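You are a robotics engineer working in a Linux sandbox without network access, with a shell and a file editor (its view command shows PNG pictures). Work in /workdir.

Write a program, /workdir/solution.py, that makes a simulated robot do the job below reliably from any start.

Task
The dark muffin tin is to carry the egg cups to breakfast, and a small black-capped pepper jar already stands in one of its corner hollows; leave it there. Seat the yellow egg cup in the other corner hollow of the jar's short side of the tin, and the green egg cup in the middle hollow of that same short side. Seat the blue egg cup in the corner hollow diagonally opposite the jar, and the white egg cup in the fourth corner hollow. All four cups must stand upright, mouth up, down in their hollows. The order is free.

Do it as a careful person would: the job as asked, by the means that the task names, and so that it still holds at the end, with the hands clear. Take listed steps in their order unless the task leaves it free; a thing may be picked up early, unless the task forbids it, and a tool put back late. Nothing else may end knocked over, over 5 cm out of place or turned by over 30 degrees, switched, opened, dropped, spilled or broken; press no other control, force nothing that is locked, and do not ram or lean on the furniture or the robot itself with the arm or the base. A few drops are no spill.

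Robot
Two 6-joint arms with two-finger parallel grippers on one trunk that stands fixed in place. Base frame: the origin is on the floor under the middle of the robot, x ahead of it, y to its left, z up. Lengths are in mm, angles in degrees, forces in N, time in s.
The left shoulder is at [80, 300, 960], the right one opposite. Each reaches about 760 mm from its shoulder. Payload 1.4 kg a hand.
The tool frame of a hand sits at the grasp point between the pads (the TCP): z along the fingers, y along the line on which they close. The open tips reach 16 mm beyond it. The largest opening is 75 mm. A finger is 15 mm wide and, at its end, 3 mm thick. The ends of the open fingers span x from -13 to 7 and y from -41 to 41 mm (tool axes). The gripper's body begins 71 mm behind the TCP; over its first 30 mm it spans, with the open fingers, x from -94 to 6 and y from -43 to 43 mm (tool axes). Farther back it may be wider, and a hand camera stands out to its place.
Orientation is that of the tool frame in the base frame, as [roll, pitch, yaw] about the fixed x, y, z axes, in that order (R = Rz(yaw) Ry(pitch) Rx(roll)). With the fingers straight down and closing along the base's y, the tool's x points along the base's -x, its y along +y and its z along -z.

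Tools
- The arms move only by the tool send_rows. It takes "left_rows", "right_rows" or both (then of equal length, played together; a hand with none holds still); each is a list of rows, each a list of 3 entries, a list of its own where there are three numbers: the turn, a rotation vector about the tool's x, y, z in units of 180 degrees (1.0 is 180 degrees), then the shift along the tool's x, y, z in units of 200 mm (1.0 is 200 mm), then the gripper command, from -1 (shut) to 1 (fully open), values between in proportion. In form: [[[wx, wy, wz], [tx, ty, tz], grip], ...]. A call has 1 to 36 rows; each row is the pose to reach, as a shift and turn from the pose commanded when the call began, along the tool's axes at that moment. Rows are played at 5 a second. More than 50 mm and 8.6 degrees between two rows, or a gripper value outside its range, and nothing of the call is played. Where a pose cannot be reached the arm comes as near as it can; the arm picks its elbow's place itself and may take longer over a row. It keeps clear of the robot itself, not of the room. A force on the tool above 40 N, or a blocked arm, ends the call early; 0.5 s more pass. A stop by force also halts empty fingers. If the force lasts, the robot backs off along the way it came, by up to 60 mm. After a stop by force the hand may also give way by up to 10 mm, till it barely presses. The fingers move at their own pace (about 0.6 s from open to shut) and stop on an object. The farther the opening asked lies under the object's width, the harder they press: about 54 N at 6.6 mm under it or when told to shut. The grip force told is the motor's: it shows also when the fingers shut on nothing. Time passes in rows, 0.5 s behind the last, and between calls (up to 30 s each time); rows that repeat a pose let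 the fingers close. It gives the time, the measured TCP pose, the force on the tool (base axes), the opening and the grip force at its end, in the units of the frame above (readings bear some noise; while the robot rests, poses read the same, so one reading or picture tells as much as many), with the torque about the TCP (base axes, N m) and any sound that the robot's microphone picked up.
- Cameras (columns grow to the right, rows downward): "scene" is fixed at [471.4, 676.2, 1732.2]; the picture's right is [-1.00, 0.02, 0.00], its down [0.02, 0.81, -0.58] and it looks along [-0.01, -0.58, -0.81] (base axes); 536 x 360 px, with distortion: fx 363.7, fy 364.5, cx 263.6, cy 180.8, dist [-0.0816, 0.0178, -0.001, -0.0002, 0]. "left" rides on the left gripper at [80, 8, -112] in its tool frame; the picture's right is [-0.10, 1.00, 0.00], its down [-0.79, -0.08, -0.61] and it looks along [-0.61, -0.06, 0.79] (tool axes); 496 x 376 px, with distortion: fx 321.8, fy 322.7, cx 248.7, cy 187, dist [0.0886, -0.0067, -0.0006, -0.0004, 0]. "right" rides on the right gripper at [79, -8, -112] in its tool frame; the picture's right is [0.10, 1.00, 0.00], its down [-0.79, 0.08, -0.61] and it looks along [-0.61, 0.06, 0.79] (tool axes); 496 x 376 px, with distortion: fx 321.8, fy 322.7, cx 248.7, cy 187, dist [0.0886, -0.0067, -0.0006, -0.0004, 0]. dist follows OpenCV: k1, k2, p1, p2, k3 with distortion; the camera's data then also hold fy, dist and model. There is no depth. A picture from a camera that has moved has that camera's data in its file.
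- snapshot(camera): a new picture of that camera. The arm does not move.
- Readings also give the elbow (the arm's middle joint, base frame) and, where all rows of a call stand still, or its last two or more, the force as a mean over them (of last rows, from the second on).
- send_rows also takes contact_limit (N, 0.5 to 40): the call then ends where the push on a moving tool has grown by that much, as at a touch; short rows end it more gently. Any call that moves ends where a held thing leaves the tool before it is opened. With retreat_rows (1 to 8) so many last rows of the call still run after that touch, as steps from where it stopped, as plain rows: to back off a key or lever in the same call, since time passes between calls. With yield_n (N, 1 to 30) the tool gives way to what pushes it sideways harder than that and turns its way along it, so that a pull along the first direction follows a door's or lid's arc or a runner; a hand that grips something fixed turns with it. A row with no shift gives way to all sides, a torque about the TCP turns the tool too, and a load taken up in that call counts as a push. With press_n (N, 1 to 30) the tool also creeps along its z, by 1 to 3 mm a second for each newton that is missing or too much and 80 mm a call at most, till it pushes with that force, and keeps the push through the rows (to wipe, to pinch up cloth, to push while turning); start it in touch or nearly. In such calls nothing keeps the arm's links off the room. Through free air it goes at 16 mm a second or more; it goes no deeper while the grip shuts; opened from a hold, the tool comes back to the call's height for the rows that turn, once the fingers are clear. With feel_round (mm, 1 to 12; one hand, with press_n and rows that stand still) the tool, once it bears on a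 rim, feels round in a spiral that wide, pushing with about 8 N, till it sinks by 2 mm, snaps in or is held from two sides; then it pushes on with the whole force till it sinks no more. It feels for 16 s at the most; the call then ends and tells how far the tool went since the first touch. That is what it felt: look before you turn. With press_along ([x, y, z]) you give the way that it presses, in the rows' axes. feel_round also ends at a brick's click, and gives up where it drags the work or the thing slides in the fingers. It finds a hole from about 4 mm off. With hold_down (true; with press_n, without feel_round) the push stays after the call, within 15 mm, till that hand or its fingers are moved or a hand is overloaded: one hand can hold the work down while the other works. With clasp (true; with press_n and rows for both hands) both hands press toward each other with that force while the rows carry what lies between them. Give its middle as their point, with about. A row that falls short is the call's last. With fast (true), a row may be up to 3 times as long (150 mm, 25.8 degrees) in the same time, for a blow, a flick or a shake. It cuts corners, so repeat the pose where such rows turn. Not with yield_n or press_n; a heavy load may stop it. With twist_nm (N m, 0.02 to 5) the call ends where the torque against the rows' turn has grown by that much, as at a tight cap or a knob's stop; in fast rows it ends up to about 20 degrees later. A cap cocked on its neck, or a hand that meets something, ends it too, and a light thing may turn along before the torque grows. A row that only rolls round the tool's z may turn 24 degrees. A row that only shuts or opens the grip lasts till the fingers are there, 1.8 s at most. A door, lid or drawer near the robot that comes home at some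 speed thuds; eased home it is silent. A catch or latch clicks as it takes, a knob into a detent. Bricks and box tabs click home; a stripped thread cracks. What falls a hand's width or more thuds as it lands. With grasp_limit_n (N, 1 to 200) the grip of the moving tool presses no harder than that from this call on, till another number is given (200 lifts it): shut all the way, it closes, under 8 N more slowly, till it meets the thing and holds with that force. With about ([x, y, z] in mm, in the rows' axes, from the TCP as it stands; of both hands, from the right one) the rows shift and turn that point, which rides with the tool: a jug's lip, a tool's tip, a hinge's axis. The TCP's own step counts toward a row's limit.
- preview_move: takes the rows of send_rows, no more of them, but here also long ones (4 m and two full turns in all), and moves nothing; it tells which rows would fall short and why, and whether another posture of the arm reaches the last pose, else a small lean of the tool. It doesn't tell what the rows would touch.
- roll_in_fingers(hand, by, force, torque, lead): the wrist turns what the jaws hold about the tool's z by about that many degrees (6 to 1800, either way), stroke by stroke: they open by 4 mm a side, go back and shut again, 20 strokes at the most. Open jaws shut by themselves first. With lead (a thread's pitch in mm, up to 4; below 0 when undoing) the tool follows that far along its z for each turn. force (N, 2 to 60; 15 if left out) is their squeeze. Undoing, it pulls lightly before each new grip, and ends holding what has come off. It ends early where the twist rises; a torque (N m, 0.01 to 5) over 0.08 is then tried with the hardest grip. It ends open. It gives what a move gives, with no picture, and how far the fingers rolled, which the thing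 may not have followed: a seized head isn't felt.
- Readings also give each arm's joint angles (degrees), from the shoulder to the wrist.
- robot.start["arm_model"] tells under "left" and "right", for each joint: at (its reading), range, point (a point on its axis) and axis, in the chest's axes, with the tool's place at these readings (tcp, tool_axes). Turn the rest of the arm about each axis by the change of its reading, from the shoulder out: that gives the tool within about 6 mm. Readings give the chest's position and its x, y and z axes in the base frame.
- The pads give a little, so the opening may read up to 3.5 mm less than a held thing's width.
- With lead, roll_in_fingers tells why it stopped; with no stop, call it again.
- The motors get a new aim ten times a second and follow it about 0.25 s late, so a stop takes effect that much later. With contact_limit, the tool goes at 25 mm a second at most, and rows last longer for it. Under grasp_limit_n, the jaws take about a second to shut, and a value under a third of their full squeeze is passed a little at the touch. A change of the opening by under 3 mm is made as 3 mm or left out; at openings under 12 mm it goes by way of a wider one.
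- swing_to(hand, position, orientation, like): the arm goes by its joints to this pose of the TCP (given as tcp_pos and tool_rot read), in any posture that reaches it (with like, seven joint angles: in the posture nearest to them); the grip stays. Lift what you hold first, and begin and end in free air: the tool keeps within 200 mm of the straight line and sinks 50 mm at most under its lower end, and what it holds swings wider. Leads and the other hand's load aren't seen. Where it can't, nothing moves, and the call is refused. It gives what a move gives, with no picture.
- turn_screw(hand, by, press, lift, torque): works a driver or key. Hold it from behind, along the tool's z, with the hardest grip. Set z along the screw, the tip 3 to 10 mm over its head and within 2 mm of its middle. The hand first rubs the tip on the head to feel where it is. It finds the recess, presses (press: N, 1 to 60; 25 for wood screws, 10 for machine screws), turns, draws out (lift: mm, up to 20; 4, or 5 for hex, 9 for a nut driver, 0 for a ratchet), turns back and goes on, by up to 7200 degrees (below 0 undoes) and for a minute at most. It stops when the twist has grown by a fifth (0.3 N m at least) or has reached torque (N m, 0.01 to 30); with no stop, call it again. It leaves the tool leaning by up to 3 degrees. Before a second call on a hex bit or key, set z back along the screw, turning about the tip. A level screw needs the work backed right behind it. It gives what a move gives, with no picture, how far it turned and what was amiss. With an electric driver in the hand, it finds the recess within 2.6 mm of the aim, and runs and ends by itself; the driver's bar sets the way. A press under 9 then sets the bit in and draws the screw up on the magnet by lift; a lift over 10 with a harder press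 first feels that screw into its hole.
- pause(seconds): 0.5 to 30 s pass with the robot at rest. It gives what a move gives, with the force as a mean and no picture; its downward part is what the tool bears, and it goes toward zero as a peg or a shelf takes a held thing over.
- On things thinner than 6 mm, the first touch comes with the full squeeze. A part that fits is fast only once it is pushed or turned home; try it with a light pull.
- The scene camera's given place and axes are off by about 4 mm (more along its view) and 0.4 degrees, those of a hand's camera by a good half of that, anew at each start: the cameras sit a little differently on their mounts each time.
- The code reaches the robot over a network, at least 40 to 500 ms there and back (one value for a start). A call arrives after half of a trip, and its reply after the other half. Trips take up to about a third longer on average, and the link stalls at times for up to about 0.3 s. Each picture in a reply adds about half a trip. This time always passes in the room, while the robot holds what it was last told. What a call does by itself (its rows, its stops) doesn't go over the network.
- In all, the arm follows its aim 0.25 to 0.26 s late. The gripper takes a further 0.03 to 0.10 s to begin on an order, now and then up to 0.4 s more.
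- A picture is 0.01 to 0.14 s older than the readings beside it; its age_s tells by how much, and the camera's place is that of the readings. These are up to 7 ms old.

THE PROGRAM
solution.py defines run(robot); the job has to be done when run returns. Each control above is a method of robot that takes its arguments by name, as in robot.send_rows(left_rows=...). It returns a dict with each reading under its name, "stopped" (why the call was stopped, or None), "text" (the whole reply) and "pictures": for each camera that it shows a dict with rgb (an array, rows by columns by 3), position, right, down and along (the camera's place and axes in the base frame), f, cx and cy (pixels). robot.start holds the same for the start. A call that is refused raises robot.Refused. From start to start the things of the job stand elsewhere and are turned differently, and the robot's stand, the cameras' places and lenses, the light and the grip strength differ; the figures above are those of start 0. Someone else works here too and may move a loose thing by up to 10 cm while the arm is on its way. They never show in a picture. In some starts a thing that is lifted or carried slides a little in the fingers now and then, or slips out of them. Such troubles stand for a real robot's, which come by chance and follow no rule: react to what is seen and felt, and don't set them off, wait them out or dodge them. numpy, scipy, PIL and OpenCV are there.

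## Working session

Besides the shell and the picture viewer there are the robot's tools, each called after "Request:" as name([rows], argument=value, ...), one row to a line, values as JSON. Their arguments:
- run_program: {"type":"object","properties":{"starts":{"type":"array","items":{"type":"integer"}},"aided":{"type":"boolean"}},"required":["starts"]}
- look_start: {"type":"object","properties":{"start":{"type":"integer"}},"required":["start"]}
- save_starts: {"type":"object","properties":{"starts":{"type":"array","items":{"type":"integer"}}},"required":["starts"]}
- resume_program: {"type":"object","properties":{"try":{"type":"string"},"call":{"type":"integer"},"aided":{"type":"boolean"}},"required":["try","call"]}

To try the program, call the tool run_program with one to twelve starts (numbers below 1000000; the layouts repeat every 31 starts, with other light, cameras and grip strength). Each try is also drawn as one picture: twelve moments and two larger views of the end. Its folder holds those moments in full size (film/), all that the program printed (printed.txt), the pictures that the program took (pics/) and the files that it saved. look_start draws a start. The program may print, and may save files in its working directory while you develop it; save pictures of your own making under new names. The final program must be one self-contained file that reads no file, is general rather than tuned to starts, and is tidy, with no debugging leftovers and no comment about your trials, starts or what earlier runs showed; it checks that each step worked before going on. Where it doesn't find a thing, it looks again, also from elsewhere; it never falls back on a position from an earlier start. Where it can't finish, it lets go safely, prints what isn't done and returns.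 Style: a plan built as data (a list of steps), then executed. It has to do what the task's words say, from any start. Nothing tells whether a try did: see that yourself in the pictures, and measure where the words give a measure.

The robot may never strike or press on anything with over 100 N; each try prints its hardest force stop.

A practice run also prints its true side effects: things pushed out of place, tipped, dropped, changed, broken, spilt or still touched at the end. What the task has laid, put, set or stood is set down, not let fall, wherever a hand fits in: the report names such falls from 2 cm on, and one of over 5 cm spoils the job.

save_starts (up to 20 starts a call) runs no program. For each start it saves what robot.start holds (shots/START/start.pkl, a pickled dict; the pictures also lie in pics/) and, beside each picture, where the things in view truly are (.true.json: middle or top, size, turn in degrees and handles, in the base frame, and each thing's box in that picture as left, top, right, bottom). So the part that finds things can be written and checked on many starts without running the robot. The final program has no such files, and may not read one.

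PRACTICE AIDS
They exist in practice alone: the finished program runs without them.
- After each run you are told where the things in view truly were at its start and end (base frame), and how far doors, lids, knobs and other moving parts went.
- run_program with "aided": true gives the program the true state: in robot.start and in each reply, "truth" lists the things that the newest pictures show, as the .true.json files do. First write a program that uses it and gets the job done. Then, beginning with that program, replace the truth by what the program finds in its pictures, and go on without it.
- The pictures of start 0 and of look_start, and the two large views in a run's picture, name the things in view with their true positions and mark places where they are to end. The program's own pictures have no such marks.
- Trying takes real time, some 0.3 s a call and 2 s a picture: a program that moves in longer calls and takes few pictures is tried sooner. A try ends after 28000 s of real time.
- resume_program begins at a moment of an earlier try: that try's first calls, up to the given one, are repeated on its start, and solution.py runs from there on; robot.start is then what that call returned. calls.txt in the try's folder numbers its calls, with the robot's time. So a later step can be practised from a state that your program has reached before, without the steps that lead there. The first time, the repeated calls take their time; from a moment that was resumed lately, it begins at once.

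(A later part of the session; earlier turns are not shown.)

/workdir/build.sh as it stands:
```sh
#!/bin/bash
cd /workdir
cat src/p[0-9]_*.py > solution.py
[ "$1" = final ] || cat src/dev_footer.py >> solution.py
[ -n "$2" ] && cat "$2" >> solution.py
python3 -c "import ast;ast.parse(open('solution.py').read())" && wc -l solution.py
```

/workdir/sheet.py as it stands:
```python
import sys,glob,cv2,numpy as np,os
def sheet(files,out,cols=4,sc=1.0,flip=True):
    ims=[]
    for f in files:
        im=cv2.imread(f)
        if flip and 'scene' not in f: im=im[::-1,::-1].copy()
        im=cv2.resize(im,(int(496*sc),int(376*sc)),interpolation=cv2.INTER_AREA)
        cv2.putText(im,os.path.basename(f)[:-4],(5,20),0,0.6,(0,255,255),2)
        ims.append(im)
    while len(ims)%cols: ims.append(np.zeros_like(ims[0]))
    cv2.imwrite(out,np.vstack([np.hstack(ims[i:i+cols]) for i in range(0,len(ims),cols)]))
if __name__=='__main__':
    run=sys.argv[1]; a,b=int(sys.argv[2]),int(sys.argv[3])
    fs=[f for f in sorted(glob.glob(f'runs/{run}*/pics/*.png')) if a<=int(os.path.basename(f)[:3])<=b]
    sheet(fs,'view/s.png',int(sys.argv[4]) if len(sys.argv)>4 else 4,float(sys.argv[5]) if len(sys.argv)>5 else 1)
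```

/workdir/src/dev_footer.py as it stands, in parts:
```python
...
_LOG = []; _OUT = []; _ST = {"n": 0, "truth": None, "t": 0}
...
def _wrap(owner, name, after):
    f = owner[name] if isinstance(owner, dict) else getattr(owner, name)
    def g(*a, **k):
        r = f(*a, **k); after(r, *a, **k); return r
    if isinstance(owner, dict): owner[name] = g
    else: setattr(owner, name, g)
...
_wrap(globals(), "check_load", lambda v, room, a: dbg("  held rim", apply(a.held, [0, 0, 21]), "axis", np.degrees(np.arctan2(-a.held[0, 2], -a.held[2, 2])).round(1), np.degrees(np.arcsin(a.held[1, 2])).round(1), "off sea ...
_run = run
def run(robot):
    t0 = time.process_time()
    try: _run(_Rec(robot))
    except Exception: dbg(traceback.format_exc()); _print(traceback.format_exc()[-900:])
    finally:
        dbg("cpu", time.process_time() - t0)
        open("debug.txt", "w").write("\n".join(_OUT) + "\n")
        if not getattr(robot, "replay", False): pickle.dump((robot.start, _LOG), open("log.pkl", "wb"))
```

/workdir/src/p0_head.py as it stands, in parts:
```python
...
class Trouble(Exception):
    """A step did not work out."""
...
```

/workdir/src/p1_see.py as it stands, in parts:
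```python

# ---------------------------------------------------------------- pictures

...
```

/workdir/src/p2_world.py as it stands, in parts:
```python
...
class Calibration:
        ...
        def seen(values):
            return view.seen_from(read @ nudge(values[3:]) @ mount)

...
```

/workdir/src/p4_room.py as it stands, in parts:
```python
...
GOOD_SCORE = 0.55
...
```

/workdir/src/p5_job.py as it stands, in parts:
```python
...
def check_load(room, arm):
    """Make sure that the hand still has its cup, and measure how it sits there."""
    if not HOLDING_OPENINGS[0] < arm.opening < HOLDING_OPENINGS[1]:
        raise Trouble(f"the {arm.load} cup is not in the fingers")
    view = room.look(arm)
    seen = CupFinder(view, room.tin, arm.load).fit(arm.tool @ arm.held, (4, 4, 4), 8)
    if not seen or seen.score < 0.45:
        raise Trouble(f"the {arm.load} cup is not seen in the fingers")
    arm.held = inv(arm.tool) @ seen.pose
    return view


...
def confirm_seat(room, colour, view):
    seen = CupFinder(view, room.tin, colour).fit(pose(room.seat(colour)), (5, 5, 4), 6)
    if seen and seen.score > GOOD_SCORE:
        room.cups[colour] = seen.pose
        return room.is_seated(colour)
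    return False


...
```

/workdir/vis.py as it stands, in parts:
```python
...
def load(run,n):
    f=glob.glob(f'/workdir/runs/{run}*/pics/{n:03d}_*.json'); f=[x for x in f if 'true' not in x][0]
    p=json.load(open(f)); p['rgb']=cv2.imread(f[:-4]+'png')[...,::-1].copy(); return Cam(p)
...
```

```bash
cd /workdir && cut -c1-200 runs/005_start2/debug.txt | head -150
```

```text
[1 t2] play l 8 tool [ 269.5  396.9 1029.3] p 17.6 lag [-1.   0.2  0.7] w 75.0 F [5.0, 0.9, 4.1] 0.0
[2 t4] play r 8 tool [ 269.  -398.5 1030.3] p 17.6 lag [-0.5  1.2 -0.3] w 75.0 F [1.4, -1.9, 1.6] 0.1
[3 t4] look scene sup 0.81 n 720 tin [504.9 -66.9  90.5] err [-0.3 -1.1 -2.5  0.2 -0.   0. ]
[3 t4]   fit [455.8 150.7 916.3] lean 0.0 score 0.74 view 0.73 true [464.0, 147.0, 917.0] tilt 0 err [-8.2  3.7 -0.7]
[3 t4]   fit [455.9 150.5 916.3] lean 0.0 score 0.74 view 0.73 true [464.0, 147.0, 917.0] tilt 0 err [-8.1  3.5 -0.7]
[3 t4]   fit [563.7 174.7 917.1] lean 0.0 score 0.84 view 1.00 true [572.0, 169.0, 917.0] tilt 0 err [-8.3  5.7  0.1]
[3 t4]   fit [563.7 174.8 917. ] lean 0.0 score 0.84 view 1.00 true [572.0, 169.0, 917.0] tilt 0 err [-8.3  5.8  0. ]
[3 t4]   fit [ 321.4 -360.7  916.8] lean 0.1 score 0.40 view 0.95 true [403.0, -306.0, 917.0] tilt 0 err [-81.6 -54.7  -0.2]
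[3 t4]   fit [ 321.7 -361.3  916.8] lean 0.1 score 0.42 view 0.92 true [403.0, -306.0, 917.0] tilt 0 err [-81.3 -55.3  -0.2]
[3 t4]   fit [335.6 606.2 912.6] lean 0.0 score 0.54 view 1.00 true [464.0, 147.0, 917.0] tilt 0 err [-128.4  459.2   -4.4]
[3 t4]   fit [335.4 604.6 911.9] lean 0.0 score 0.51 view 1.00 true [464.0, 147.0, 917.0] tilt 0 err [-128.6  457.6   -5.1]
[3 t4]   fit [ 399.9 -302.6  917.4] lean 0.1 score 0.81 view 1.00 true [403.0, -306.0, 917.0] tilt 0 err [-3.1  3.4  0.4]
[3 t4]   fit [ 399.9 -302.6  917.5] lean 0.1 score 0.81 view 1.00 true [403.0, -306.0, 917.0] tilt 0 err [-3.1  3.4  0.5]
[3 t4]   fit [ 724.6 -227.7  918.9] lean 0.0 score 0.44 view 1.00 true [613.0, -305.0, 917.0] tilt 0 err [111.6  77.3   1.9]
[3 t4]   fit [ 725.2 -226.4  919. ] lean 0.0 score 0.45 view 1.00 true [613.0, -305.0, 917.0] tilt 0 err [112.2  78.6   2. ]
[3 t4]   fit [386.5 512.1 915.4] lean 0.0 score 0.53 view 1.00 true [464.0, 147.0, 917.0] tilt 0 err [-77.5 365.1  -1.6]
[3 t4]   fit [386.6 510.5 915.1] lean 0.0 score 0.56 view 1.00 true [464.0, 147.0, 917.0] tilt 0 err [-77.4 363.5  -1.9]
[3 t4]   fit [ 610.3 -299.9  916.8] lean 0.1 score 0.99 view 1.00 true [613.0, -305.0, 917.0] tilt 0 err [-2.7  5.1 -0.2]
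[3 t4]   fit [ 610.3 -299.9  916.8] lean 0.1 score 0.99 view 1.00 true [613.0, -305.0, 917.0] tilt 0 err [-2.7  5.1 -0.2]
[3 t4] GRIP yellow left 18.0 twist [26.1 68.4 67.8 -3.2 -9.8]
[4 t10] play l 9 tool [ 315.2  204.8 1038.3] p 17.7 lag [ 0.3 -1.3  1.7] w 75.0 F [-2.0, 1.1, -2.8] 0.1
[5 t10] look left sup 0.90 n 230 tin [509.1 -69.4  90.3] err [ 3.8  1.5  2.3 -0.6  1.1 -2.9]
[5 t10]   fit [463.8 145.8 916.3] lean 0.0 score 0.91 view 1.00 true [464.0, 147.0, 917.0] tilt 0 err [-0.2 -1.2 -0.7]
[5 t10]   fit [464.3 145.8 916.1] lean 0.0 score 0.90 view 1.00 true [464.0, 147.0, 917.0] tilt 0 err [ 0.3 -1.2 -0.9]
[5 t10] GRIP yellow left 18.0 twist [ 28.8  64.4  69.9  -6.2 -19.7]
[6 t12] play l 2 tool [ 312.7  206.5 1035.2] p 16.6 lag [ 0.6 -0.6  1.5] w 62.0 F [-2.2, 1.7, -2.0] 0.1
[7 t14] play l 5 tool [416.5 185.5 980.1] p 17.5 lag [ 3.6 -1.4 -0.2] w 62.0 F [-5.3, 0.2, -2.2] 0.1
[8 t14] look left sup 0.84 n 242 tin [511.3 -72.1  90.3] err [ 1.9 -1.7  2.6 -0.1  1.4 -2.8]
[8 t14]   fit [465.1 143.9 917. ] lean 0.1 score 0.93 view 1.00 true [464.0, 147.0, 917.0] tilt 0 err [ 1.1 -3.1 -0. ]
[8 t14]   fit [465.1 144.  917.1] lean 0.1 score 0.93 view 1.00 true [464.0, 147.0, 917.0] tilt 0 err [ 1.1 -3.   0.1]
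[9 t16] play l 5 tool [454.1 154.7 959.5] p 18.3 lag [ 2.3 -1.5 -1.5] w 62.0 F [-6.5, 2.1, -2.3] 0.1
[10 t16] look left sup 0.83 n 213 tin [510.8 -72.4  90.2] err [ 2.3 -0.8  2.8 -0.1  1.5 -2.9]
[10 t16]   fit [464.5 143.2 917.2] lean 0.1 score 0.93 view 1.00 true [464.0, 147.0, 917.0] tilt 0 err [ 0.5 -3.8  0.2]
[10 t16]   fit [464.5 143.3 917.2] lean 0.1 score 0.93 view 1.00 true [464.0, 147.0, 917.0] tilt 0 err [ 0.5 -3.7  0.2]
[11 t17] play l 3 tool [464.4 143.9 941.4] p 19.1 lag [-0.8  0.4 -6.9] w 62.0 F [-0.7, 0.4, 1.5] 0.2
[12 t18] play l 2 tool [461.5 145.1 934.3] p 18.2 lag [-0.5  0.9 -5.2] w 62.0 F [3.3, -1.9, 1.8] 0.0
[13 t18] look left sup 0.86 n 141 tin [510.8 -72.4  90.2] err [ 2.4 -0.7  3.  -0.2  1.5 -2.9]
[13 t18]   fit [464.4 143.4 917.2] lean 0.1 score 0.95 view 1.00 true [464.0, 147.0, 917.0] tilt 0 err [ 0.4 -3.6  0.2]
[13 t18]   fit [464.4 143.4 917.2] lean 0.1 score 0.95 view 1.00 true [464.0, 147.0, 917.0] tilt 0 err [ 0.4 -3.6  0.2]
[14 t20] play l 2 tool [461.9 146.4 933.8] p 18.2 lag [-1.1  0.3 -2.7] w 62.0 F [-0.2, 0.0, 1.1] 0.0
[15 t21] play l 2 tool [459.9 145.9 933.9] p 17.9 lag [ 0.7  0.1 -0.6] w 62.0 F [0.6, -0.1, -1.3] 0.0
[16 t22] play l 2 tool [461.7 146.  936.1] p 18.1 lag [ 0.8 -0.1 -0.7] w 62.0 F [-3.9, 1.1, -1.2] 0.0
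[17 t23] play l 2 tool [461.8 146.  936.7] p 17.9 lag [ 0.7 -0.1 -1.3] w 44.0 F [-1.2, -0.3, 0.6] 25.2
[18 t23] look left sup 0.81 n 148 tin [510.9 -72.3  90.2] err [ 2.2 -1.   2.8 -0.1  1.5 -2.9]
[18 t23]   fit [464.  143.4 917.1] lean 1.4 score 0.95 view 0.89 true [463.0, 147.0, 917.0] tilt 1 err [ 1.  -3.6  0.1]
[18 t23]   held rim [-2.6 -0.4 -0.8] axis 16.5 -0.8 off seat [36.5 96.  -3.9]
[19 t25] play l 4 tool [460.7 145.9 979.2] p 18.0 lag [ 1.6 -0.3 -0.8] w 44.0 F [-6.6, 2.7, -3.7] 24.5
[20 t25] look left sup 0.78 n 300 tin [510.9 -72.3  90.2] err [ 2.3 -0.8  3.  -0.2  1.5 -2.9]
[20 t25]   fit [463.4 143.5 959.2] lean 1.5 score 0.87 view 0.89 true [463.0, 147.0, 960.0] tilt 1 err [ 0.4 -3.5 -0.8]
[20 t25]   held rim [-2.6 -0.4 -0.5] axis 16.6 -0.6 off seat [36.  96.1 38.2]
[21 t28] play l 9 tool [425.9  51.  974.5] p 18.3 lag [-0.1 -1.1  5.5] w 44.0 F [8.2, -4.3, 2.6] 24.6
[22 t28] look left sup 0.93 n 328 tin [511.9 -73.6  90. ] err [ 0.8  2.   4.3 -0.6  1.5 -2.6]
[22 t28]   fit [431.7  50.1 953.9] lean 1.3 score 0.97 view 0.89 true [430.0, 54.0, 954.0] tilt 1 err [ 1.7 -3.9 -0.1]
[22 t28]   held rim [-2.6 -0.3 -0.7] axis 16.9 -0.6 off seat [ 2.8  3.8 32.9]
[23 t29] play l 2 tool [425.8  48.4 980.5] p 19.7 lag [-0.  -0.7  5.7] w 44.0 F [4.7, -2.2, 0.8] 24.5
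[24 t31] play l 5 tool [426.   47.9 955.4] p 20.3 lag [ 0.2 -0.1  4.9] w 44.0 F [2.6, -2.2, 1.0] 24.9
[25 t31] look left sup 0.94 n 306 tin [511.9 -73.5  90. ] err [ 1.1  1.9  4.3 -0.7  1.5 -2.6]
[25 t31]   fit [429.3  45.4 935.6] lean 3.5 score 0.97 view 0.89 true [427.0, 49.0, 936.0] tilt 2 err [ 2.3 -3.6 -0.4]
[25 t31]   held rim [-2.8 -0.3 -0.5] axis 16.8 -0.7 off seat [ 0.4 -1.  14.6]
[26 t33] play l 4 tool [425.4  49.1 941.5] p 20.2 lag [ 0.4 -0.3  3.2] w 44.0 F [3.2, -2.9, 1.2] 24.3
[27 t33] look left sup 0.95 n 277 tin [512.1 -73.4  90. ] err [ 0.9  1.2  4.2 -0.7  1.5 -2.4]
[27 t33]   fit [428.7  46.1 921.8] lean 3.4 score 0.98 view 0.62 true [426.0, 50.0, 922.0] tilt 2 err [ 2.7 -3.9 -0.2]
[27 t33]   held rim [-2.9 -0.3 -0.3] axis 16.8 -0.8 off seat [-0.5 -0.6  0.8]
[28 t34] play l 2 tool [425.7  48.6 943. ] p 20.5 lag [-0.2 -0.4  1.9] w 55.4 F [1.8, -2.0, 1.6] 0.1
[29 t36] play l 7 tool [382.9  78.  985.7] p 20.7 lag [-2.5  1.8  2.3] w 56.1 F [3.0, -2.3, 1.0] 0.0
[30 t36] look left sup 0.94 n 367 tin [512.2 -73.4  90. ] err [ 0.6  1.1  4.  -0.6  1.4 -2.3]
[30 t36]   fit [428.2  46.2 921.6] lean 0.9 score 0.95 view 0.70 true [426.0, 49.0, 921.0] tilt 0 err [ 2.2 -2.8  0.6]
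[30 t36] GRIP green left 27.0 twist [41.2 46.3 65.5  0.   0. ]
[31 t38] play l 6 tool [ 417.2  209.5 1040.7] p 18.2 lag [ 0.9  1.5 -0.7] w 56.1 F [4.4, -2.5, 2.6] 0.0
[32 t38] look left sup 0.83 n 292 tin [509.8 -72.6  90.1] err [ 2.2 -1.7  2.3 -0.3  1.4 -2.4]
[32 t38]   fit [573.2 166.4 915.8] lean 0.0 score 0.94 view 1.00 true [572.0, 169.0, 917.0] tilt 0 err [ 1.2 -2.6 -1.2]
[32 t38]   fit [574.  166.2 915.2] lean 0.0 score 0.94 view 1.00 true [572.0, 169.0, 917.0] tilt 0 err [ 2.  -2.8 -1.8]
[32 t38] GRIP green left 30.0 twist [41.2 47.7 61.1  0.   0. ]
[33 t40] play l 2 tool [ 414.3  208.  1041.2] p 18.1 lag [ 1.   0.8 -0.2] w 62.0 F [-2.5, 0.1, -2.3] 0.1
[34 t42] play l 5 tool [515.1 182.  982.3] p 29.9 lag [ 2.8 -1.2 -3.9] w 62.0 F [1.7, 0.6, 1.6] 0.1
[35 t43] play l 2 tool [517.8 181.9 978. ] p 29.8 lag [ 2.9 -2.2 -3.6] w 62.0 F [0.0, -0.1, -0.3] 0.1
[36 t43] look left sup 0.83 n 112 tin [509.3 -72.2  90.1] err [ 3.9 -2.1  2.6 -0.4  1.5 -2.3]
[36 t43]   fit [510.8 215.9 917.4] lean 0.1 score 0.93 view 0.68 true [511.0, 218.0, 917.0] tilt 0 err [-0.2 -2.1  0.4]
[36 t43]   fit [510.6 215.9 917.6] lean 0.1 score 0.93 view 0.66 true [511.0, 218.0, 917.0] tilt 0 err [-0.4 -2.1  0.6]
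[36 t43] PRINT seat the green cup: the green cup has moved
[36 t43] GRIP green left 27.0 twist [25.7 70.6 56.7  0.   0. ]
[37 t46] play l 7 tool [ 367.4  242.7 1038.4] p 18.1 lag [-4.3  0.7  1.6] w 62.0 F [1.0, 0.0, -0.5] 0.1
[38 t46] look left sup 0.85 n 259 tin [508.8 -72.2  90.1] err [ 3.6 -2.5  2.  -0.4  1.2 -2.5]
[38 t46]   fit [511.8 215.5 915.6] lean 0.0 score 0.93 view 1.00 true [511.0, 218.0, 917.0] tilt 0 err [ 0.8 -2.5 -1.4]
[38 t46]   fit [512.4 215.3 915.1] lean 0.0 score 0.93 view 1.00 true [511.0, 218.0, 917.0] tilt 0 err [ 1.4 -2.7 -1.9]
[38 t46] GRIP green left 27.0 twist [26.2 70.5 56.3  0.   0. ]
[39 t48] play l 2 tool [ 367.5  242.3 1039.1] p 18.4 lag [-4.3  0.7  1.6] w 62.0 F [3.1, -2.0, 1.0] 0.1
[40 t49] play l 5 tool [454.2 226.2 982.1] p 27.1 lag [ 1.  -0.2 -3.7] w 62.0 F [-4.5, 1.1, -1.3] 0.0
[41 t49] look left sup 0.84 n 134 tin [508.8 -72.1  90.2] err [ 3.9 -2.9  2.1 -0.3  1.3 -2.5]
[41 t49]   fit [511.9 215.1 915.6] lean 0.1 score 0.93 view 1.00 true [511.0, 218.0, 917.0] tilt 0 err [ 0.9 -2.9 -1.4]
[41 t49]   fit [511.8 215.1 915.6] lean 0.1 score 0.93 view 1.00 true [511.0, 218.0, 917.0] tilt 0 err [ 0.8 -2.9 -1.4]
[42 t51] play l 5 tool [492.9 217.9 953.3] p 26.4 lag [ 4.9 -0.4 -0.5] w 62.0 F [-5.1, 0.8, -1.5] 0.0
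[43 t52] play l 2 tool [499.2 217.1 955.8] p 27.3 lag [ 2.7  0.3 -0.4] w 62.0 F [-5.7, 1.5, -1.2] 0.1
[44 t52] look left sup 0.76 n 66 tin [508.7 -72.1  90.2] err [ 3.9 -2.8  2.4 -0.4  1.3 -2.5]
[44 t52]   fit [511.1 214.8 916.2] lean 0.1 score 0.95 view 1.00 true [511.0, 218.0, 917.0] tilt 0 err [ 0.1 -3.2 -0.8]
[44 t52]   fit [511.  214.9 916.3] lean 0.1 score 0.95 view 1.00 true [511.0, 218.0, 917.0] tilt 0 err [ 0.  -3.1 -0.7]
[45 t54] play l 3 tool [509.3 215.7 938.7] p 27.4 lag [ 1.2  0.2 -4.5] w 62.0 F [-1.8, 0.0, 0.8] 0.0
[46 t55] play l 2 tool [509.5 215.8 935.7] p 27.5 lag [-0.3 -0.1 -5.6] w 62.0 F [0.2, -0.4, 2.1] 0.0
[47 t55] look left sup 0.71 n 48 tin [508.7 -72.2  90.2] err [ 3.8 -2.7  2.5 -0.3  1.3 -2.5]
[47 t55]   fit [511.1 214.7 916.4] lean 0.2 score 0.93 view 1.00 true [511.0, 218.0, 917.0] tilt 0 err [ 0.1 -3.3 -0.6]
[47 t55]   fit [511.1 214.7 916.4] lean 0.2 score 0.93 view 1.00 true [511.0, 218.0, 917.0] tilt 0 err [ 0.1 -3.3 -0.6]
[48 t56] play l 2 tool [508.4 215.4 934.7] p 27.2 lag [-0.9 -0.2 -5.7] w 62.0 F [0.0, 0.6, 1.3] 0.2
[49 t58] play l 2 tool [507.9 215.3 934.3] p 27.1 lag [-0.4 -0.1 -5.3] w 44.4 F [0.7, -0.5, 1.0] 24.9
[50 t58] look left sup 0.78 n 54 tin [508.6 -72.3  90.2] err [ 3.8 -2.4  2.9 -0.3  1.4 -2.5]
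[50 t58]   fit [512.2 214.3 916. ] lean 1.1 score 0.91 view 0.91 true [511.0, 218.0, 917.0] tilt 0 err [ 1.2 -3.7 -1. ]
[50 t58]   held rim [-4.4 -0.5 -1. ] axis 25.9 -0.1 off seat [  3.9 166.6  -5. ]
[51 t59] play l 4 tool [506.5 215.7 971.9] p 26.3 lag [ 1.1 -0.2  0.5] w 44.4 F [-5.8, 0.2, -3.1] 25.1
[52 t60] play l 2 tool [508.1 215.7 977.3] p 26.8 lag [ 1.4 -0.4  0.9] w 44.4 F [-1.6, 0.4, -1.7] 25.3
[53 t60] look left sup 0.77 n 79 tin [508.8 -72.4  90.1] err [ 4.  -1.7  2.3 -0.4  1.4 -2.5]
[53 t60]   fit [511.3 215.6 959.9] lean 0.9 score 0.93 view 0.91 true [511.0, 218.0, 960.0] tilt 0 err [ 0.3 -2.4 -0.1]
[53 t60]   held rim [-4.  -0.4 -1.5] axis 25.8 -0.1 off seat [  2.7 168.   38.9]
[54 t64] play l 13 tool [505.6  53.  981.2] p 29.0 lag [ 0.8 -3.7 -1.5] w 44.4 F [-8.7, 4.8, -3.8] 25.0
[55 t64] look left sup 0.89 n 275 tin [507.4 -71.9  90.1] err [ 5.7  0.9  2.  -0.7  1.5 -2.6]
[55 t64]   fit [509.3  54.1 963.2] lean 2.5 score 0.96 view 0.91 true [511.0, 56.0, 963.0] tilt 2 err [-1.7 -1.9  0.2]
[55 t64]   held rim [-3.9 -0.4 -2.1] axis 26.4 0.1 off seat [ 2.1  6.  42.2]
[56 t66] play l 2 tool [503.6  49.8 981.3] p 29.3 lag [ 0.7 -3.2 -4.4] w 44.4 F [-0.4, 0.9, 1.0] 24.6
[57 t67] play l 2 tool [504.5  49.8 974.4] p 29.2 lag [ 0.6 -2.9 -0.4] w 44.4 F [-4.7, 3.0, -1.1] 24.8
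[58 t68] play l 2 tool [504.   49.1 975.7] p 29.2 lag [ 1.  -1.9  2.2] w 44.4 F [-4.9, 3.5, -2.6] 24.9
[59 t69] play l 5 tool [503.9  49.5 947.1] p 28.6 lag [ 1.4 -1.2  7.5] w 44.4 F [5.0, -3.0, 0.9] 24.7
[60 t69] look left sup 0.96 n 209 tin [507.6 -71.8  90.1] err [ 6.1  0.   2.5 -0.6  1.6 -2.6]
[60 t69]   fit [508.1  45.7 928.4] lean 2.4 score 0.99 view 0.66 true [509.0, 48.0, 929.0] tilt 2 err [-0.9 -2.3 -0.6]
[60 t69]   held rim [-4.8 -0.5 -1.1] axis 26.1 0.2 off seat [ 0.6 -2.5  7.4]
[61 t71] play l 2 tool [503.2  50.4 951. ] p 29.3 lag [ 0.8 -0.3  9.7] w 44.4 F [4.0, -2.5, 1.1] 25.5
[62 t72] play l 3 tool [502.8  51.5 939.8] p 29.1 lag [ 1.6 -0.8  7.6] w 44.4 F [5.2, -3.1, 1.5] 24.8
[63 t72] look left sup 0.97 n 200 tin [507.7 -71.5  90. ] err [ 6.2 -0.7  2.4 -0.6  1.6 -2.4]
[63 t72]   fit [506.4  48.8 922. ] lean 2.1 score 0.97 view 0.58 true [508.0, 50.0, 922.0] tilt 2 err [-1.6 -1.2  0. ]
[63 t72]   held rim [-4.9 -0.8 -1.5] axis 28.3 -1.7 off seat [-1.2  0.3  1. ]
[64 t73] play l 2 tool [502.5  51.3 939.9] p 29.1 lag [ 1.4 -1.2  7.5] w 53.0 F [1.4, -1.3, -0.7] 0.1
[65 t75] play l 7 tool [458.1  75.9 982.4] p 29.2 lag [-3.6  2.3  2.4] w 56.3 F [4.1, -3.8, 2.4] 0.1
[66 t75] look left sup 0.97 n 337 tin [507.7 -71.4  90.1] err [ 5.9 -0.3  2.4 -0.6  1.4 -2.5]
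[66 t75]   fit [505.7  48.6 921.5] lean 1.9 score 0.95 view 0.65 true [508.0, 50.0, 921.0] tilt 0 err [-2.3 -1.4  0.5]
[66 t75] GRIP white right 33.0 twist [ -4.7 108.9  42.8   0.    0. ]
[67 t79] play l 12 tool [ 269.8  396.9 1025.6] p 17.5 lag [-1.4  0.2  4.4] w 56.3 F [0.1, -1.3, -3.2] 0.1
[68 t80] play r 6 tool [ 288.8 -303.9 1038.9] p 18.0 lag [1.2 2.1 1.1] w 75.0 F [-1.4, -1.3, -2.8] 0.0
[69 t80] look right sup 0.89 n 210 tin [508.2 -70.5  90.2] err [ 1.8 -2.4  0.1  0.1  0.8  4.5]
[69 t80]   fit [ 403.5 -306.3  916.8] lean 0.1 score 0.93 view 1.00 true [403.0, -306.0, 917.0] tilt 0 err [ 0.5 -0.3 -0.2]
[69 t80]   fit [ 403.5 -306.3  916.7] lean 0.1 score 0.93 view 1.00 true [403.0, -306.0, 917.0] tilt 0 err [ 0.5 -0.3 -0.3]
[69 t80] GRIP white right 33.0 twist [ -3.8 108.3  42.5   0.    0. ]
[70 t82] play r 2 tool [ 287.2 -305.2 1038.2] p 17.2 lag [1.1 1.  1.1] w 62.0 F [-1.7, -1.2, -3.0] 0.1
[71 t84] play r 4 tool [ 345.4 -307.3  981.4] p 32.9 lag [ 0.2  2.  -1.6] w 62.0 F [3.2, 0.2, 4.8] 0.1
[72 t84] look right sup 0.94 n 253 tin [508.  -70.7  90.1] err [ 3.7 -1.   0.3  0.1  0.7  4.6]
[72 t84]   fit [ 402.5 -306.4  917.6] lean 0.2 score 0.92 view 1.00 true [403.0, -306.0, 917.0] tilt 0 err [-0.5 -0.4  0.6]
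[72 t84]   fit [ 402.3 -306.4  917.7] lean 0.1 score 0.92 view 1.00 true [403.0, -306.0, 917.0] tilt 0 err [-0.7 -0.4  0.7]
[73 t85] play r 5 tool [ 382.6 -304.8  955.2] p 32.7 lag [5.  0.6 1.3] w 62.0 F [-3.4, -0.1, -2.0] 0.0
[74 t86] play r 2 tool [ 388.6 -306.1  957.9] p 33.1 lag [3.9 0.5 1. ] w 62.0 F [-2.2, 1.1, -1.5] 0.0
[75 t86] look right sup 0.96 n 169 tin [508.2 -71.   90.1] err [ 3.9 -0.1 -0.3  0.   0.8  4.5]
[75 t86]   fit [ 402.1 -307.   917.5] lean 0.3 score 0.92 view 1.00 true [403.0, -306.0, 917.0] tilt 0 err [-0.9 -1.   0.5]
[75 t86]   fit [ 402.1 -307.   917.5] lean 0.3 score 0.92 view 1.00 true [403.0, -306.0, 917.0] tilt 0 err [-0.9 -1.   0.5]
[76 t88] play r 3 tool [ 403.2 -307.2  941.4] p 34.3 lag [-0.   0.8 -4.7] w 62.0 F [0.3, 2.0, 2.0] 0.1
[77 t89] play r 2 tool [ 400.4 -306.1  934.8] p 33.2 lag [-1.2 -0.2 -4. ] w 62.0 F [0.3, -0.5, 1.7] 0.0
```

View /workdir/runs/005_start2/film.png

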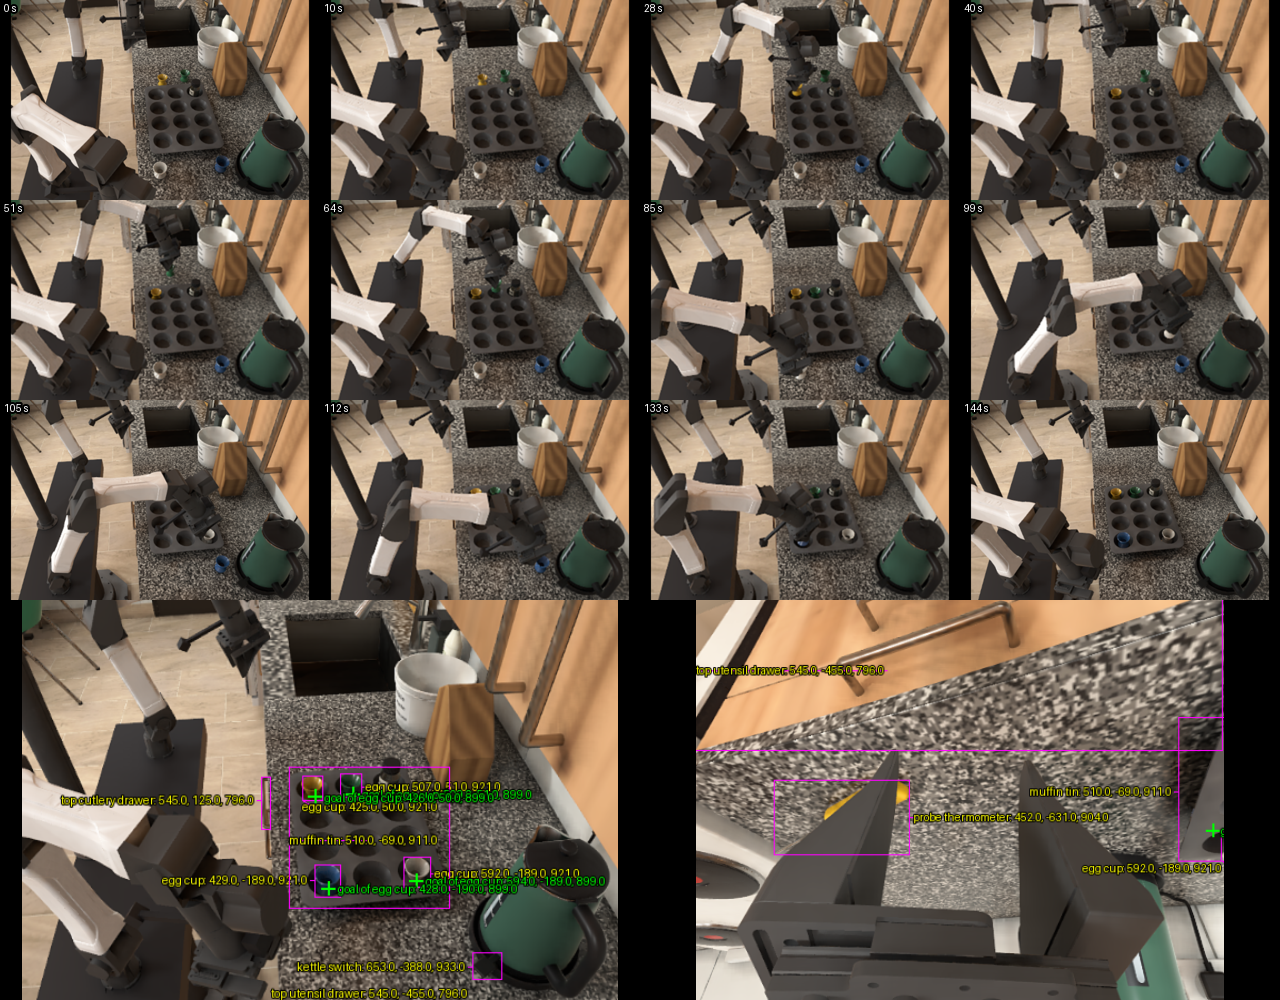

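```bash
cd /workdir && cut -c1-200 runs/005_start2/debug.txt | sed -n '151,185p'; tail -3 runs/005_start2/debug.txt; ls runs/005_start2/pics | sed -n '1,200p' | grep png | tr '\n' ' '; python3 sheet.py 005 78 92 4 0.8
```

```text
[78 t89] look right sup 0.96 n 140 tin [508.1 -70.9  90.1] err [ 3.7 -0.3 -0.6  0.   0.8  4.6]
[78 t89]   fit [ 402.  -306.8  917.3] lean 0.2 score 0.85 view 1.00 true [403.0, -306.0, 917.0] tilt 0 err [-1.  -0.8  0.3]
[78 t89]   fit [ 402.  -306.8  917.3] lean 0.2 score 0.85 view 1.00 true [403.0, -306.0, 917.0] tilt 0 err [-1.  -0.8  0.3]
[79 t91] play r 2 tool [ 399.7 -306.7  934.5] p 33.1 lag [-0.5  0.3 -3.3] w 42.5 F [-0.9, -0.4, 0.4] 24.5
[80 t91] look right sup 0.96 n 168 tin [508.2 -71.   90.1] err [ 3.7 -0.1 -0.8  0.   0.8  4.5]
[80 t91]   fit [ 401.8 -306.7  917.4] lean 2.6 score 0.80 view 0.89 true [403.0, -306.0, 917.0] tilt 0 err [-1.2 -0.7  0.4]
[80 t91]   held rim [-3.2  0.3 -2.6] axis 30.4 0.5 off seat [-189.5 -115.8   -3.6]
[81 t93] play r 4 tool [ 396.1 -306.2  967.6] p 31.5 lag [ 3.  -0.1  6.5] w 42.5 F [0.3, 0.4, -3.7] 24.3
[82 t94] play r 3 tool [ 399.9 -306.4  978.1] p 33.1 lag [ 2.7 -0.6  5.5] w 42.5 F [3.4, 0.7, -0.5] 24.4
[83 t94] look right sup 0.97 n 233 tin [508.2 -71.   90.1] err [ 4.1  0.1 -0.8  0.   0.9  4.4]
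[83 t94]   fit [ 402.  -306.7  960.3] lean 2.6 score 0.87 view 0.89 true [403.0, -306.0, 960.0] tilt 0 err [-1.  -0.7  0.3]
[83 t94]   held rim [-3.3  0.2 -2.4] axis 30.4 0.4 off seat [-189.4 -115.8   39.3]
[84 t98] play r 16 tool [ 589.7 -194.1  985. ] p 34.8 lag [ 1.9  2.6 -1.1] w 42.5 F [-11.7, -2.4, -5.0] 23.7
[85 t98] look right sup 0.94 n 134 tin [508.  -70.7  90.3] err [ 4.5 -0.9 -0.8  0.2  1.1  4.4]
[85 t98]   fit [ 591.5 -194.9  968.4] lean 4.5 score 0.68 view 0.88 true [593.0, -195.0, 968.0] tilt 2 err [-1.5  0.1  0.4]
[85 t98]   held rim [-3.1  0.4 -3.2] axis 30.2 0.7 off seat [ 0.1 -4.6 47.4]
[86 t100] play r 2 tool [ 591.4 -190.6  979.1] p 33.2 lag [ 0.5  2.5 -2.6] w 42.5 F [3.8, 1.1, 2.1] 24.0
[87 t101] play r 5 tool [ 589.  -190.6  940.3] p 31.7 lag [1.2 1.9 8.9] w 42.5 F [0.6, 0.1, -1.8] 24.5
[88 t101] look right sup 0.91 n 124 tin [508.4 -70.7  90.3] err [ 4.8  0.1 -0.4  0.4  1.2  4.3]
[88 t101]   fit [ 585.1 -191.5  926.5] lean 0.5 score 0.42 view 0.55 true [592.0, -189.0, 922.0] tilt 1 err [-6.9 -2.5  4.5]
[88 t101] PRINT seat the white cup: the white cup is not seen in the fingers
[89 t103] play r 2 tool [ 592.3 -188.8  952.9] p 33.5 lag [-2.3  1.1 -4.4] w 62.5 F [0.5, -0.4, 1.0] 0.1
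[90 t105] play r 7 tool [ 538.7 -200.5  991.8] p 32.4 lag [-0.2  0.3  6.2] w 62.5 F [6.5, 1.5, 2.1] 0.1
[91 t105] look right sup 0.84 n 242 tin [508.4 -70.7  90.3] err [ 4.5  0.7 -0.5  0.2  1.2  4.3]
[92 t105] look scene sup 0.65 n 596 tin [508.1 -70.6  90.4] err [ 0.3  0.2 -4.8  0.2  0.2  0.3]
[92 t105]   fit [ 592.7 -186.4  915.8] lean 0.0 score 0.51 view 0.73 true [592.0, -189.0, 921.0] tilt 0 err [ 0.7  2.6 -5.2]
[92 t105]   fit [ 592.5 -186.8  915.7] lean 0.0 score 0.52 view 0.72 true [592.0, -189.0, 921.0] tilt 0 err [ 0.5  2.2 -5.3]
[92 t105]   fit [393.1 506.8 915.3] lean 0.0 score 0.55 view 1.00 true [425.0, 49.0, 921.0] tilt 0 err [-31.9 457.8  -5.7]
[92 t105]   fit [393.1 505.6 915.1] lean 0.0 score 0.56 view 1.00 true [425.0, 49.0, 921.0] tilt 0 err [-31.9 456.6  -5.9]
[92 t105]   fit [339.4 638.6 917.4] lean 0.0 score 0.44 view 1.00 true [425.0, 49.0, 921.0] tilt 0 err [-85.6 589.6  -3.6]
[92 t105]   fit [339.8 638.9 917.4] lean 0.1 score 0.46 view 1.00 true [425.0, 49.0, 921.0] tilt 0 err [-85.2 589.9  -3.6]
[92 t105]   fit [ 729.4 -229.9  916.5] lean 0.1 score 0.44 view 1.00 true [613.0, -305.0, 917.0] tilt 0 err [116.4  75.1  -0.5]
[92 t105]   fit [ 729.3 -229.8  916.5] lean 0.1 score 0.45 view 1.00 true [613.0, -305.0, 917.0] tilt 0 err [116.3  75.2  -0.5]
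[92 t105] PRINT seat the white cup: the white cup is not found
[93 t105] look scene sup 0.63 n 597 tin [508.1 -70.6  90.4] err [ 0.4  0.1 -5.   0.2  0.2  0.3]
[126 t142]   fit [ 426.8 -189.   921.6] lean 1.8 score 0.83 view 0.76 true [429.0, -189.0, 921.0] tilt 0 err [-2.2  0.   0.6]
[127 t144] play r 9 tool [ 266.6 -396.7 1028.4] p 18.2 lag [ 1.9 -0.6  1.6] w 55.7 F [-2.7, 2.4, -2.3] 0.1
[127 t144] cpu 17.754327279
000_left.png 000_right.png 000_scene.png 003_scene.png 006_left.png 009_left.png 012_left.png 015_left.png 021_left.png 023_left.png 026_left.png 029_left.png 031_left.png 035_left.png 037_left.png 042_left.png 045_left.png 048_left.png 052_left.png 055_left.png 059_left.png 062_left.png 065_left.png 070_left.png 074_left.png 077_left.png 081_right.png 084_right.png 088_right.png 091_right.png 094_right.png 097_right.png 100_right.png 103_right.png 107_right.png 108_scene.png 109_scene.png 111_right.png 116_right.png 118_right.png 124_right.png 127_right.png 131_right.png 133_right.png 137_right.png 141_right.png 147_right.png 
```

View /workdir/view/s.png

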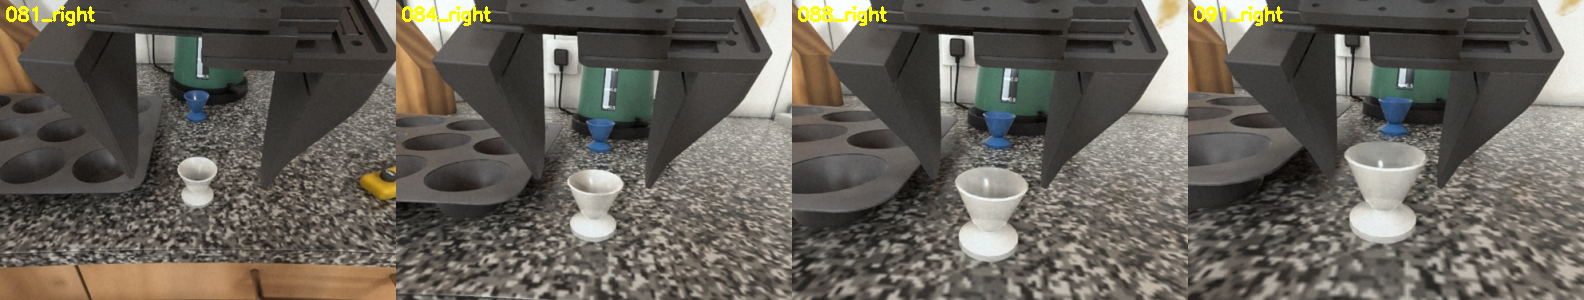

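```bash
cd /workdir && cat > pic.py <<'E'
# pic.py RUN first last cols scale : pictures of my log by my call numbers
import sys,glob,pickle,cv2,numpy as np
run,a,b=sys.argv[1],int(sys.argv[2]),int(sys.argv[3]); cols=int(sys.argv[4]) if len(sys.argv)>4 else 4; sc=float(sys.argv[5]) if len(sys.argv)>5 else .8
st,L=pickle.load(open(glob.glob(f'/workdir/runs/{run}*/log.pkl')[0],'rb'))
ims=[]
for n,(name,kw,out) in enumerate(L,1):
    if a<=n<=b:
        for cam,p in out.get('pictures',{}).items():
            im=np.asarray(p['rgb'])[...,::-1].astype(np.uint8)
            if cam!='scene': im=im[::-1,::-1]
            im=cv2.resize(np.ascontiguousarray(im),(int(496*sc),int(376*sc)),interpolation=cv2.INTER_AREA if sc<1 else cv2.INTER_CUBIC)
            cv2.putText(im,f'{n} {cam}',(5,20),0,.6,(0,255,255),2); ims.append(im)
cols=min(cols,len(ims))
while len(ims)%cols: ims.append(ims[0]*0)
cv2.imwrite('/workdir/view/s.png',np.vstack([np.hstack(ims[i:i+cols]) for i in range(0,len(ims),cols)]))
E
python3 pic.py 005 80 92 3 1; head -12 runs/005_start2/calls.txt; ls -la runs/005_start2
```

```text
1 2.3 s send_rows
2 4.5 s send_rows
3 4.6 s snapshot
4 10.4 s send_rows
5 10.4 s snapshot
6 12.1 s send_rows
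7 13.7 s send_rows
8 13.8 s snapshot
9 15.7 s send_rows
10 15.7 s snapshot
11 17.2 s send_rows
12 18.2 s send_rows
total 1840
drwxr-xr-x 4 agent agent    4096 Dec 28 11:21 .
drwxr-xr-x 5 agent agent    4096 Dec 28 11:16 ..
-rw-r--r-- 1 agent agent    2553 Jan  1  1970 calls.txt
-rw-r--r-- 1 agent agent   26142 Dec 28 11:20 debug.txt
drwxr-xr-x 2 agent agent    4096 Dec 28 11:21 film
-rw-r--r-- 1 agent agent 1769880 Jan  1  1970 film.png
drwxr-xr-x 2 agent agent    4096 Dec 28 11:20 pics
-rw-r--r-- 1 agent agent     219 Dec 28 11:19 printed.txt
-rw-r--r-- 1 agent agent   56065 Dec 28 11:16 solution.py
Traceback (most recent call last):
  File "/workdir/pic.py", line 4, in <module>
    st,L=pickle.load(open(glob.glob(f'/workdir/runs/{run}*/log.pkl')[0],'rb'))
                          ~~~~~~~~~~~~~~~~~~~~~~~~~~~~~~~~~~~~~~~~~~^^^
IndexError: list index out of range
```

View /workdir/view/s.png

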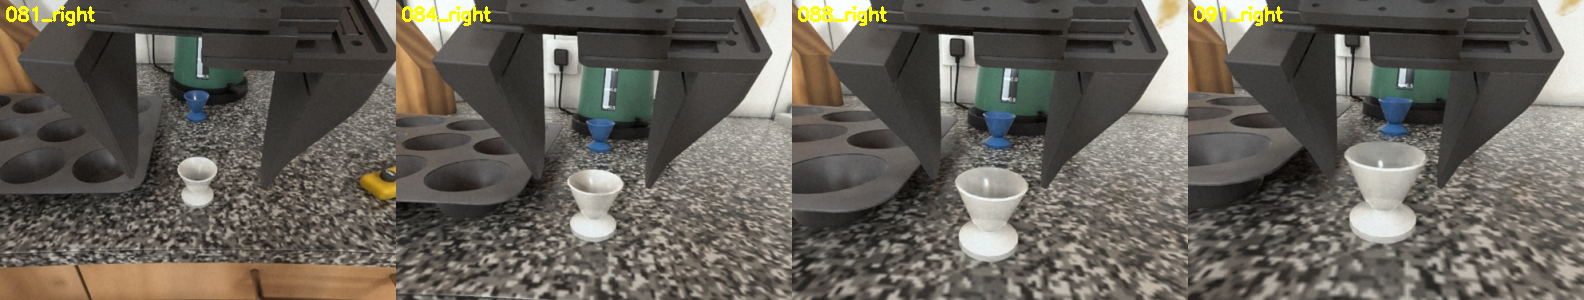

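```bash
cd /workdir && python3 - <<'E'
s=open('src/dev_footer.py').read()
s=s.replace('''pickle.dump((robot.start, _LOG), open("log.pkl", "wb"))''','''pickle.dump((_strip(robot.start), [(n, k, _strip(o)) for n, k, o in _LOG]), open("log.pkl", "wb"))''')
s=s.replace("_run = run\n","def _strip(o): return {**o, 'pictures': {c: {k: v for k, v in p.items() if k != 'rgb'} for c, p in o.get('pictures', {}).items()}}\n_run = run\n")
open('src/dev_footer.py','w').write(s)
E
cat > runlog.py <<'E'
import glob,pickle,cv2,os
def load(run):
    d=glob.glob(f'/workdir/runs/{run}*')[0]
    st,L=pickle.load(open(d+'/log.pkl','rb'))
    rd=lambda f: cv2.imread(f)[...,::-1].copy()
    for c,p in st['pictures'].items():
        f=f'{d}/pics/000_{c}.png'
        if os.path.exists(f): p['rgb']=rd(f)
    fs=sorted((f for f in glob.glob(d+'/pics/*.png') if not os.path.basename(f).startswith('000')),key=lambda f:int(os.path.basename(f).split('_')[0]))
    ps=[(c,p) for _,_,o in L for c,p in o['pictures'].items()]
    fs=fs[len(fs)-len(ps):]
    for (c,p),f in zip(ps,fs):
        assert c in os.path.basename(f),(c,f); p['rgb']=rd(f)
    return st,L
E
sed -i "s#^st,L=pickle.load.*#import runlog; st,L=runlog.load(run)#" pic.py
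python3 sheet.py 005 94 108 3 1
```

```text
(no output)
```

View /workdir/view/s.png

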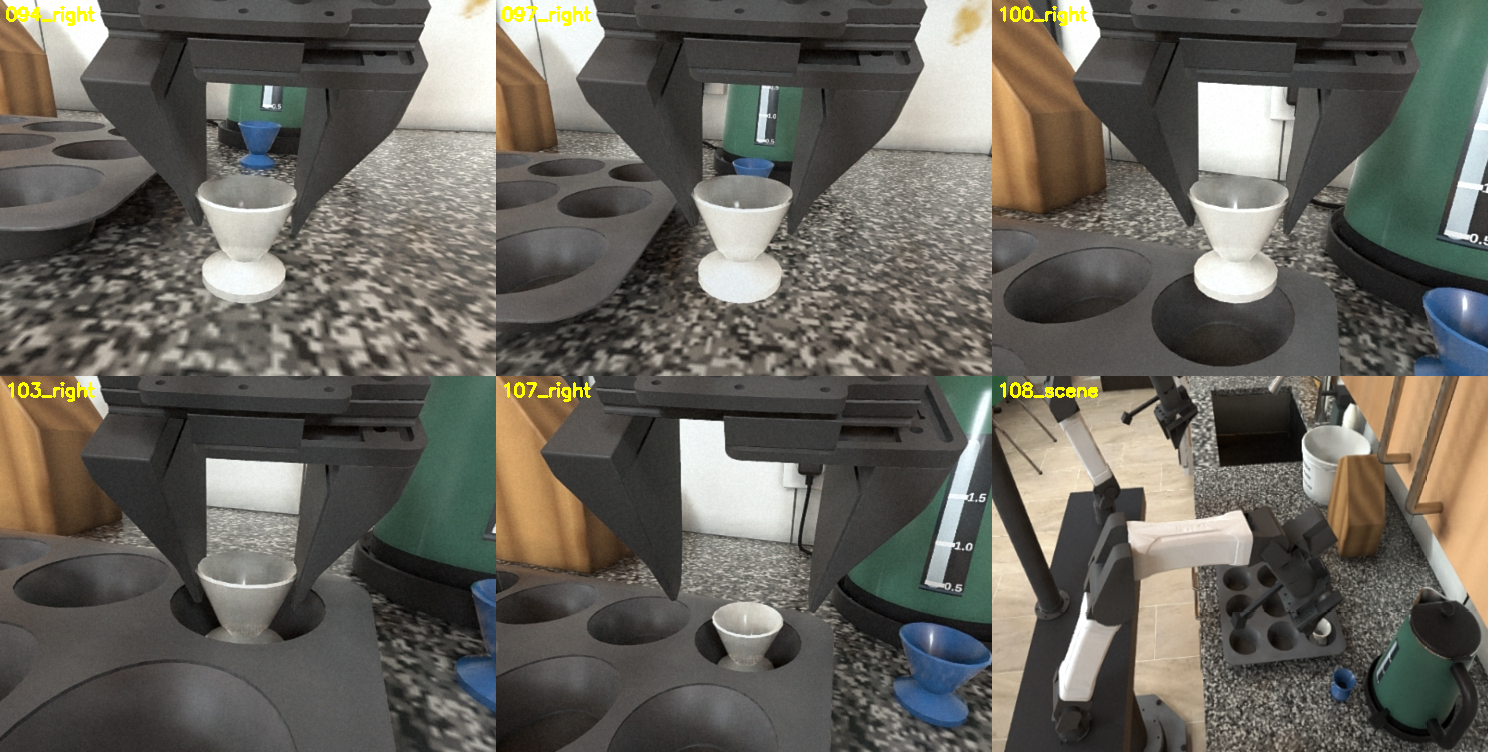

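```bash
cd /workdir && python3 - <<'E'
s=open('src/p5_job.py').read()
s=s.replace('''    if not seen or seen.score < 0.45:
        raise Trouble(f"the {arm.load} cup is not seen in the fingers")
    arm.held = inv(arm.tool) @ seen.pose
''','''    if seen and seen.score > GOOD_SCORE:
        arm.held = inv(arm.tool) @ seen.pose
''')
open('src/p5_job.py','w').write(s)
s=open('src/dev_footer.py').read()
s=s.replace("_run = run\n",'''def _keep(v, room, arm=None, **k):
    _LOG[-1][2]["view"] = dict(pose=v.pose, tool=v.tool, opening=v.opening, tin=room.tin, jar=room.jar, cups=dict(room.cups), **(dict(mount=arm.mount, load=arm.load, held=arm.held) if isinstance(arm, Arm) else {}))
_wrap(Room, "look", _keep); _wrap(Room, "look_over", _keep)
def _aims(r, a, aims, **k): _LOG[-1][2]["aims"] = np.array(aims)[-36:]; _LOG[-1][2]["side"] = a.side
_wrap(Arm, "_play", _aims)
_run = run
''')
open('src/dev_footer.py','w').write(s)
E
./build.sh
```

```text
1251 solution.py
```

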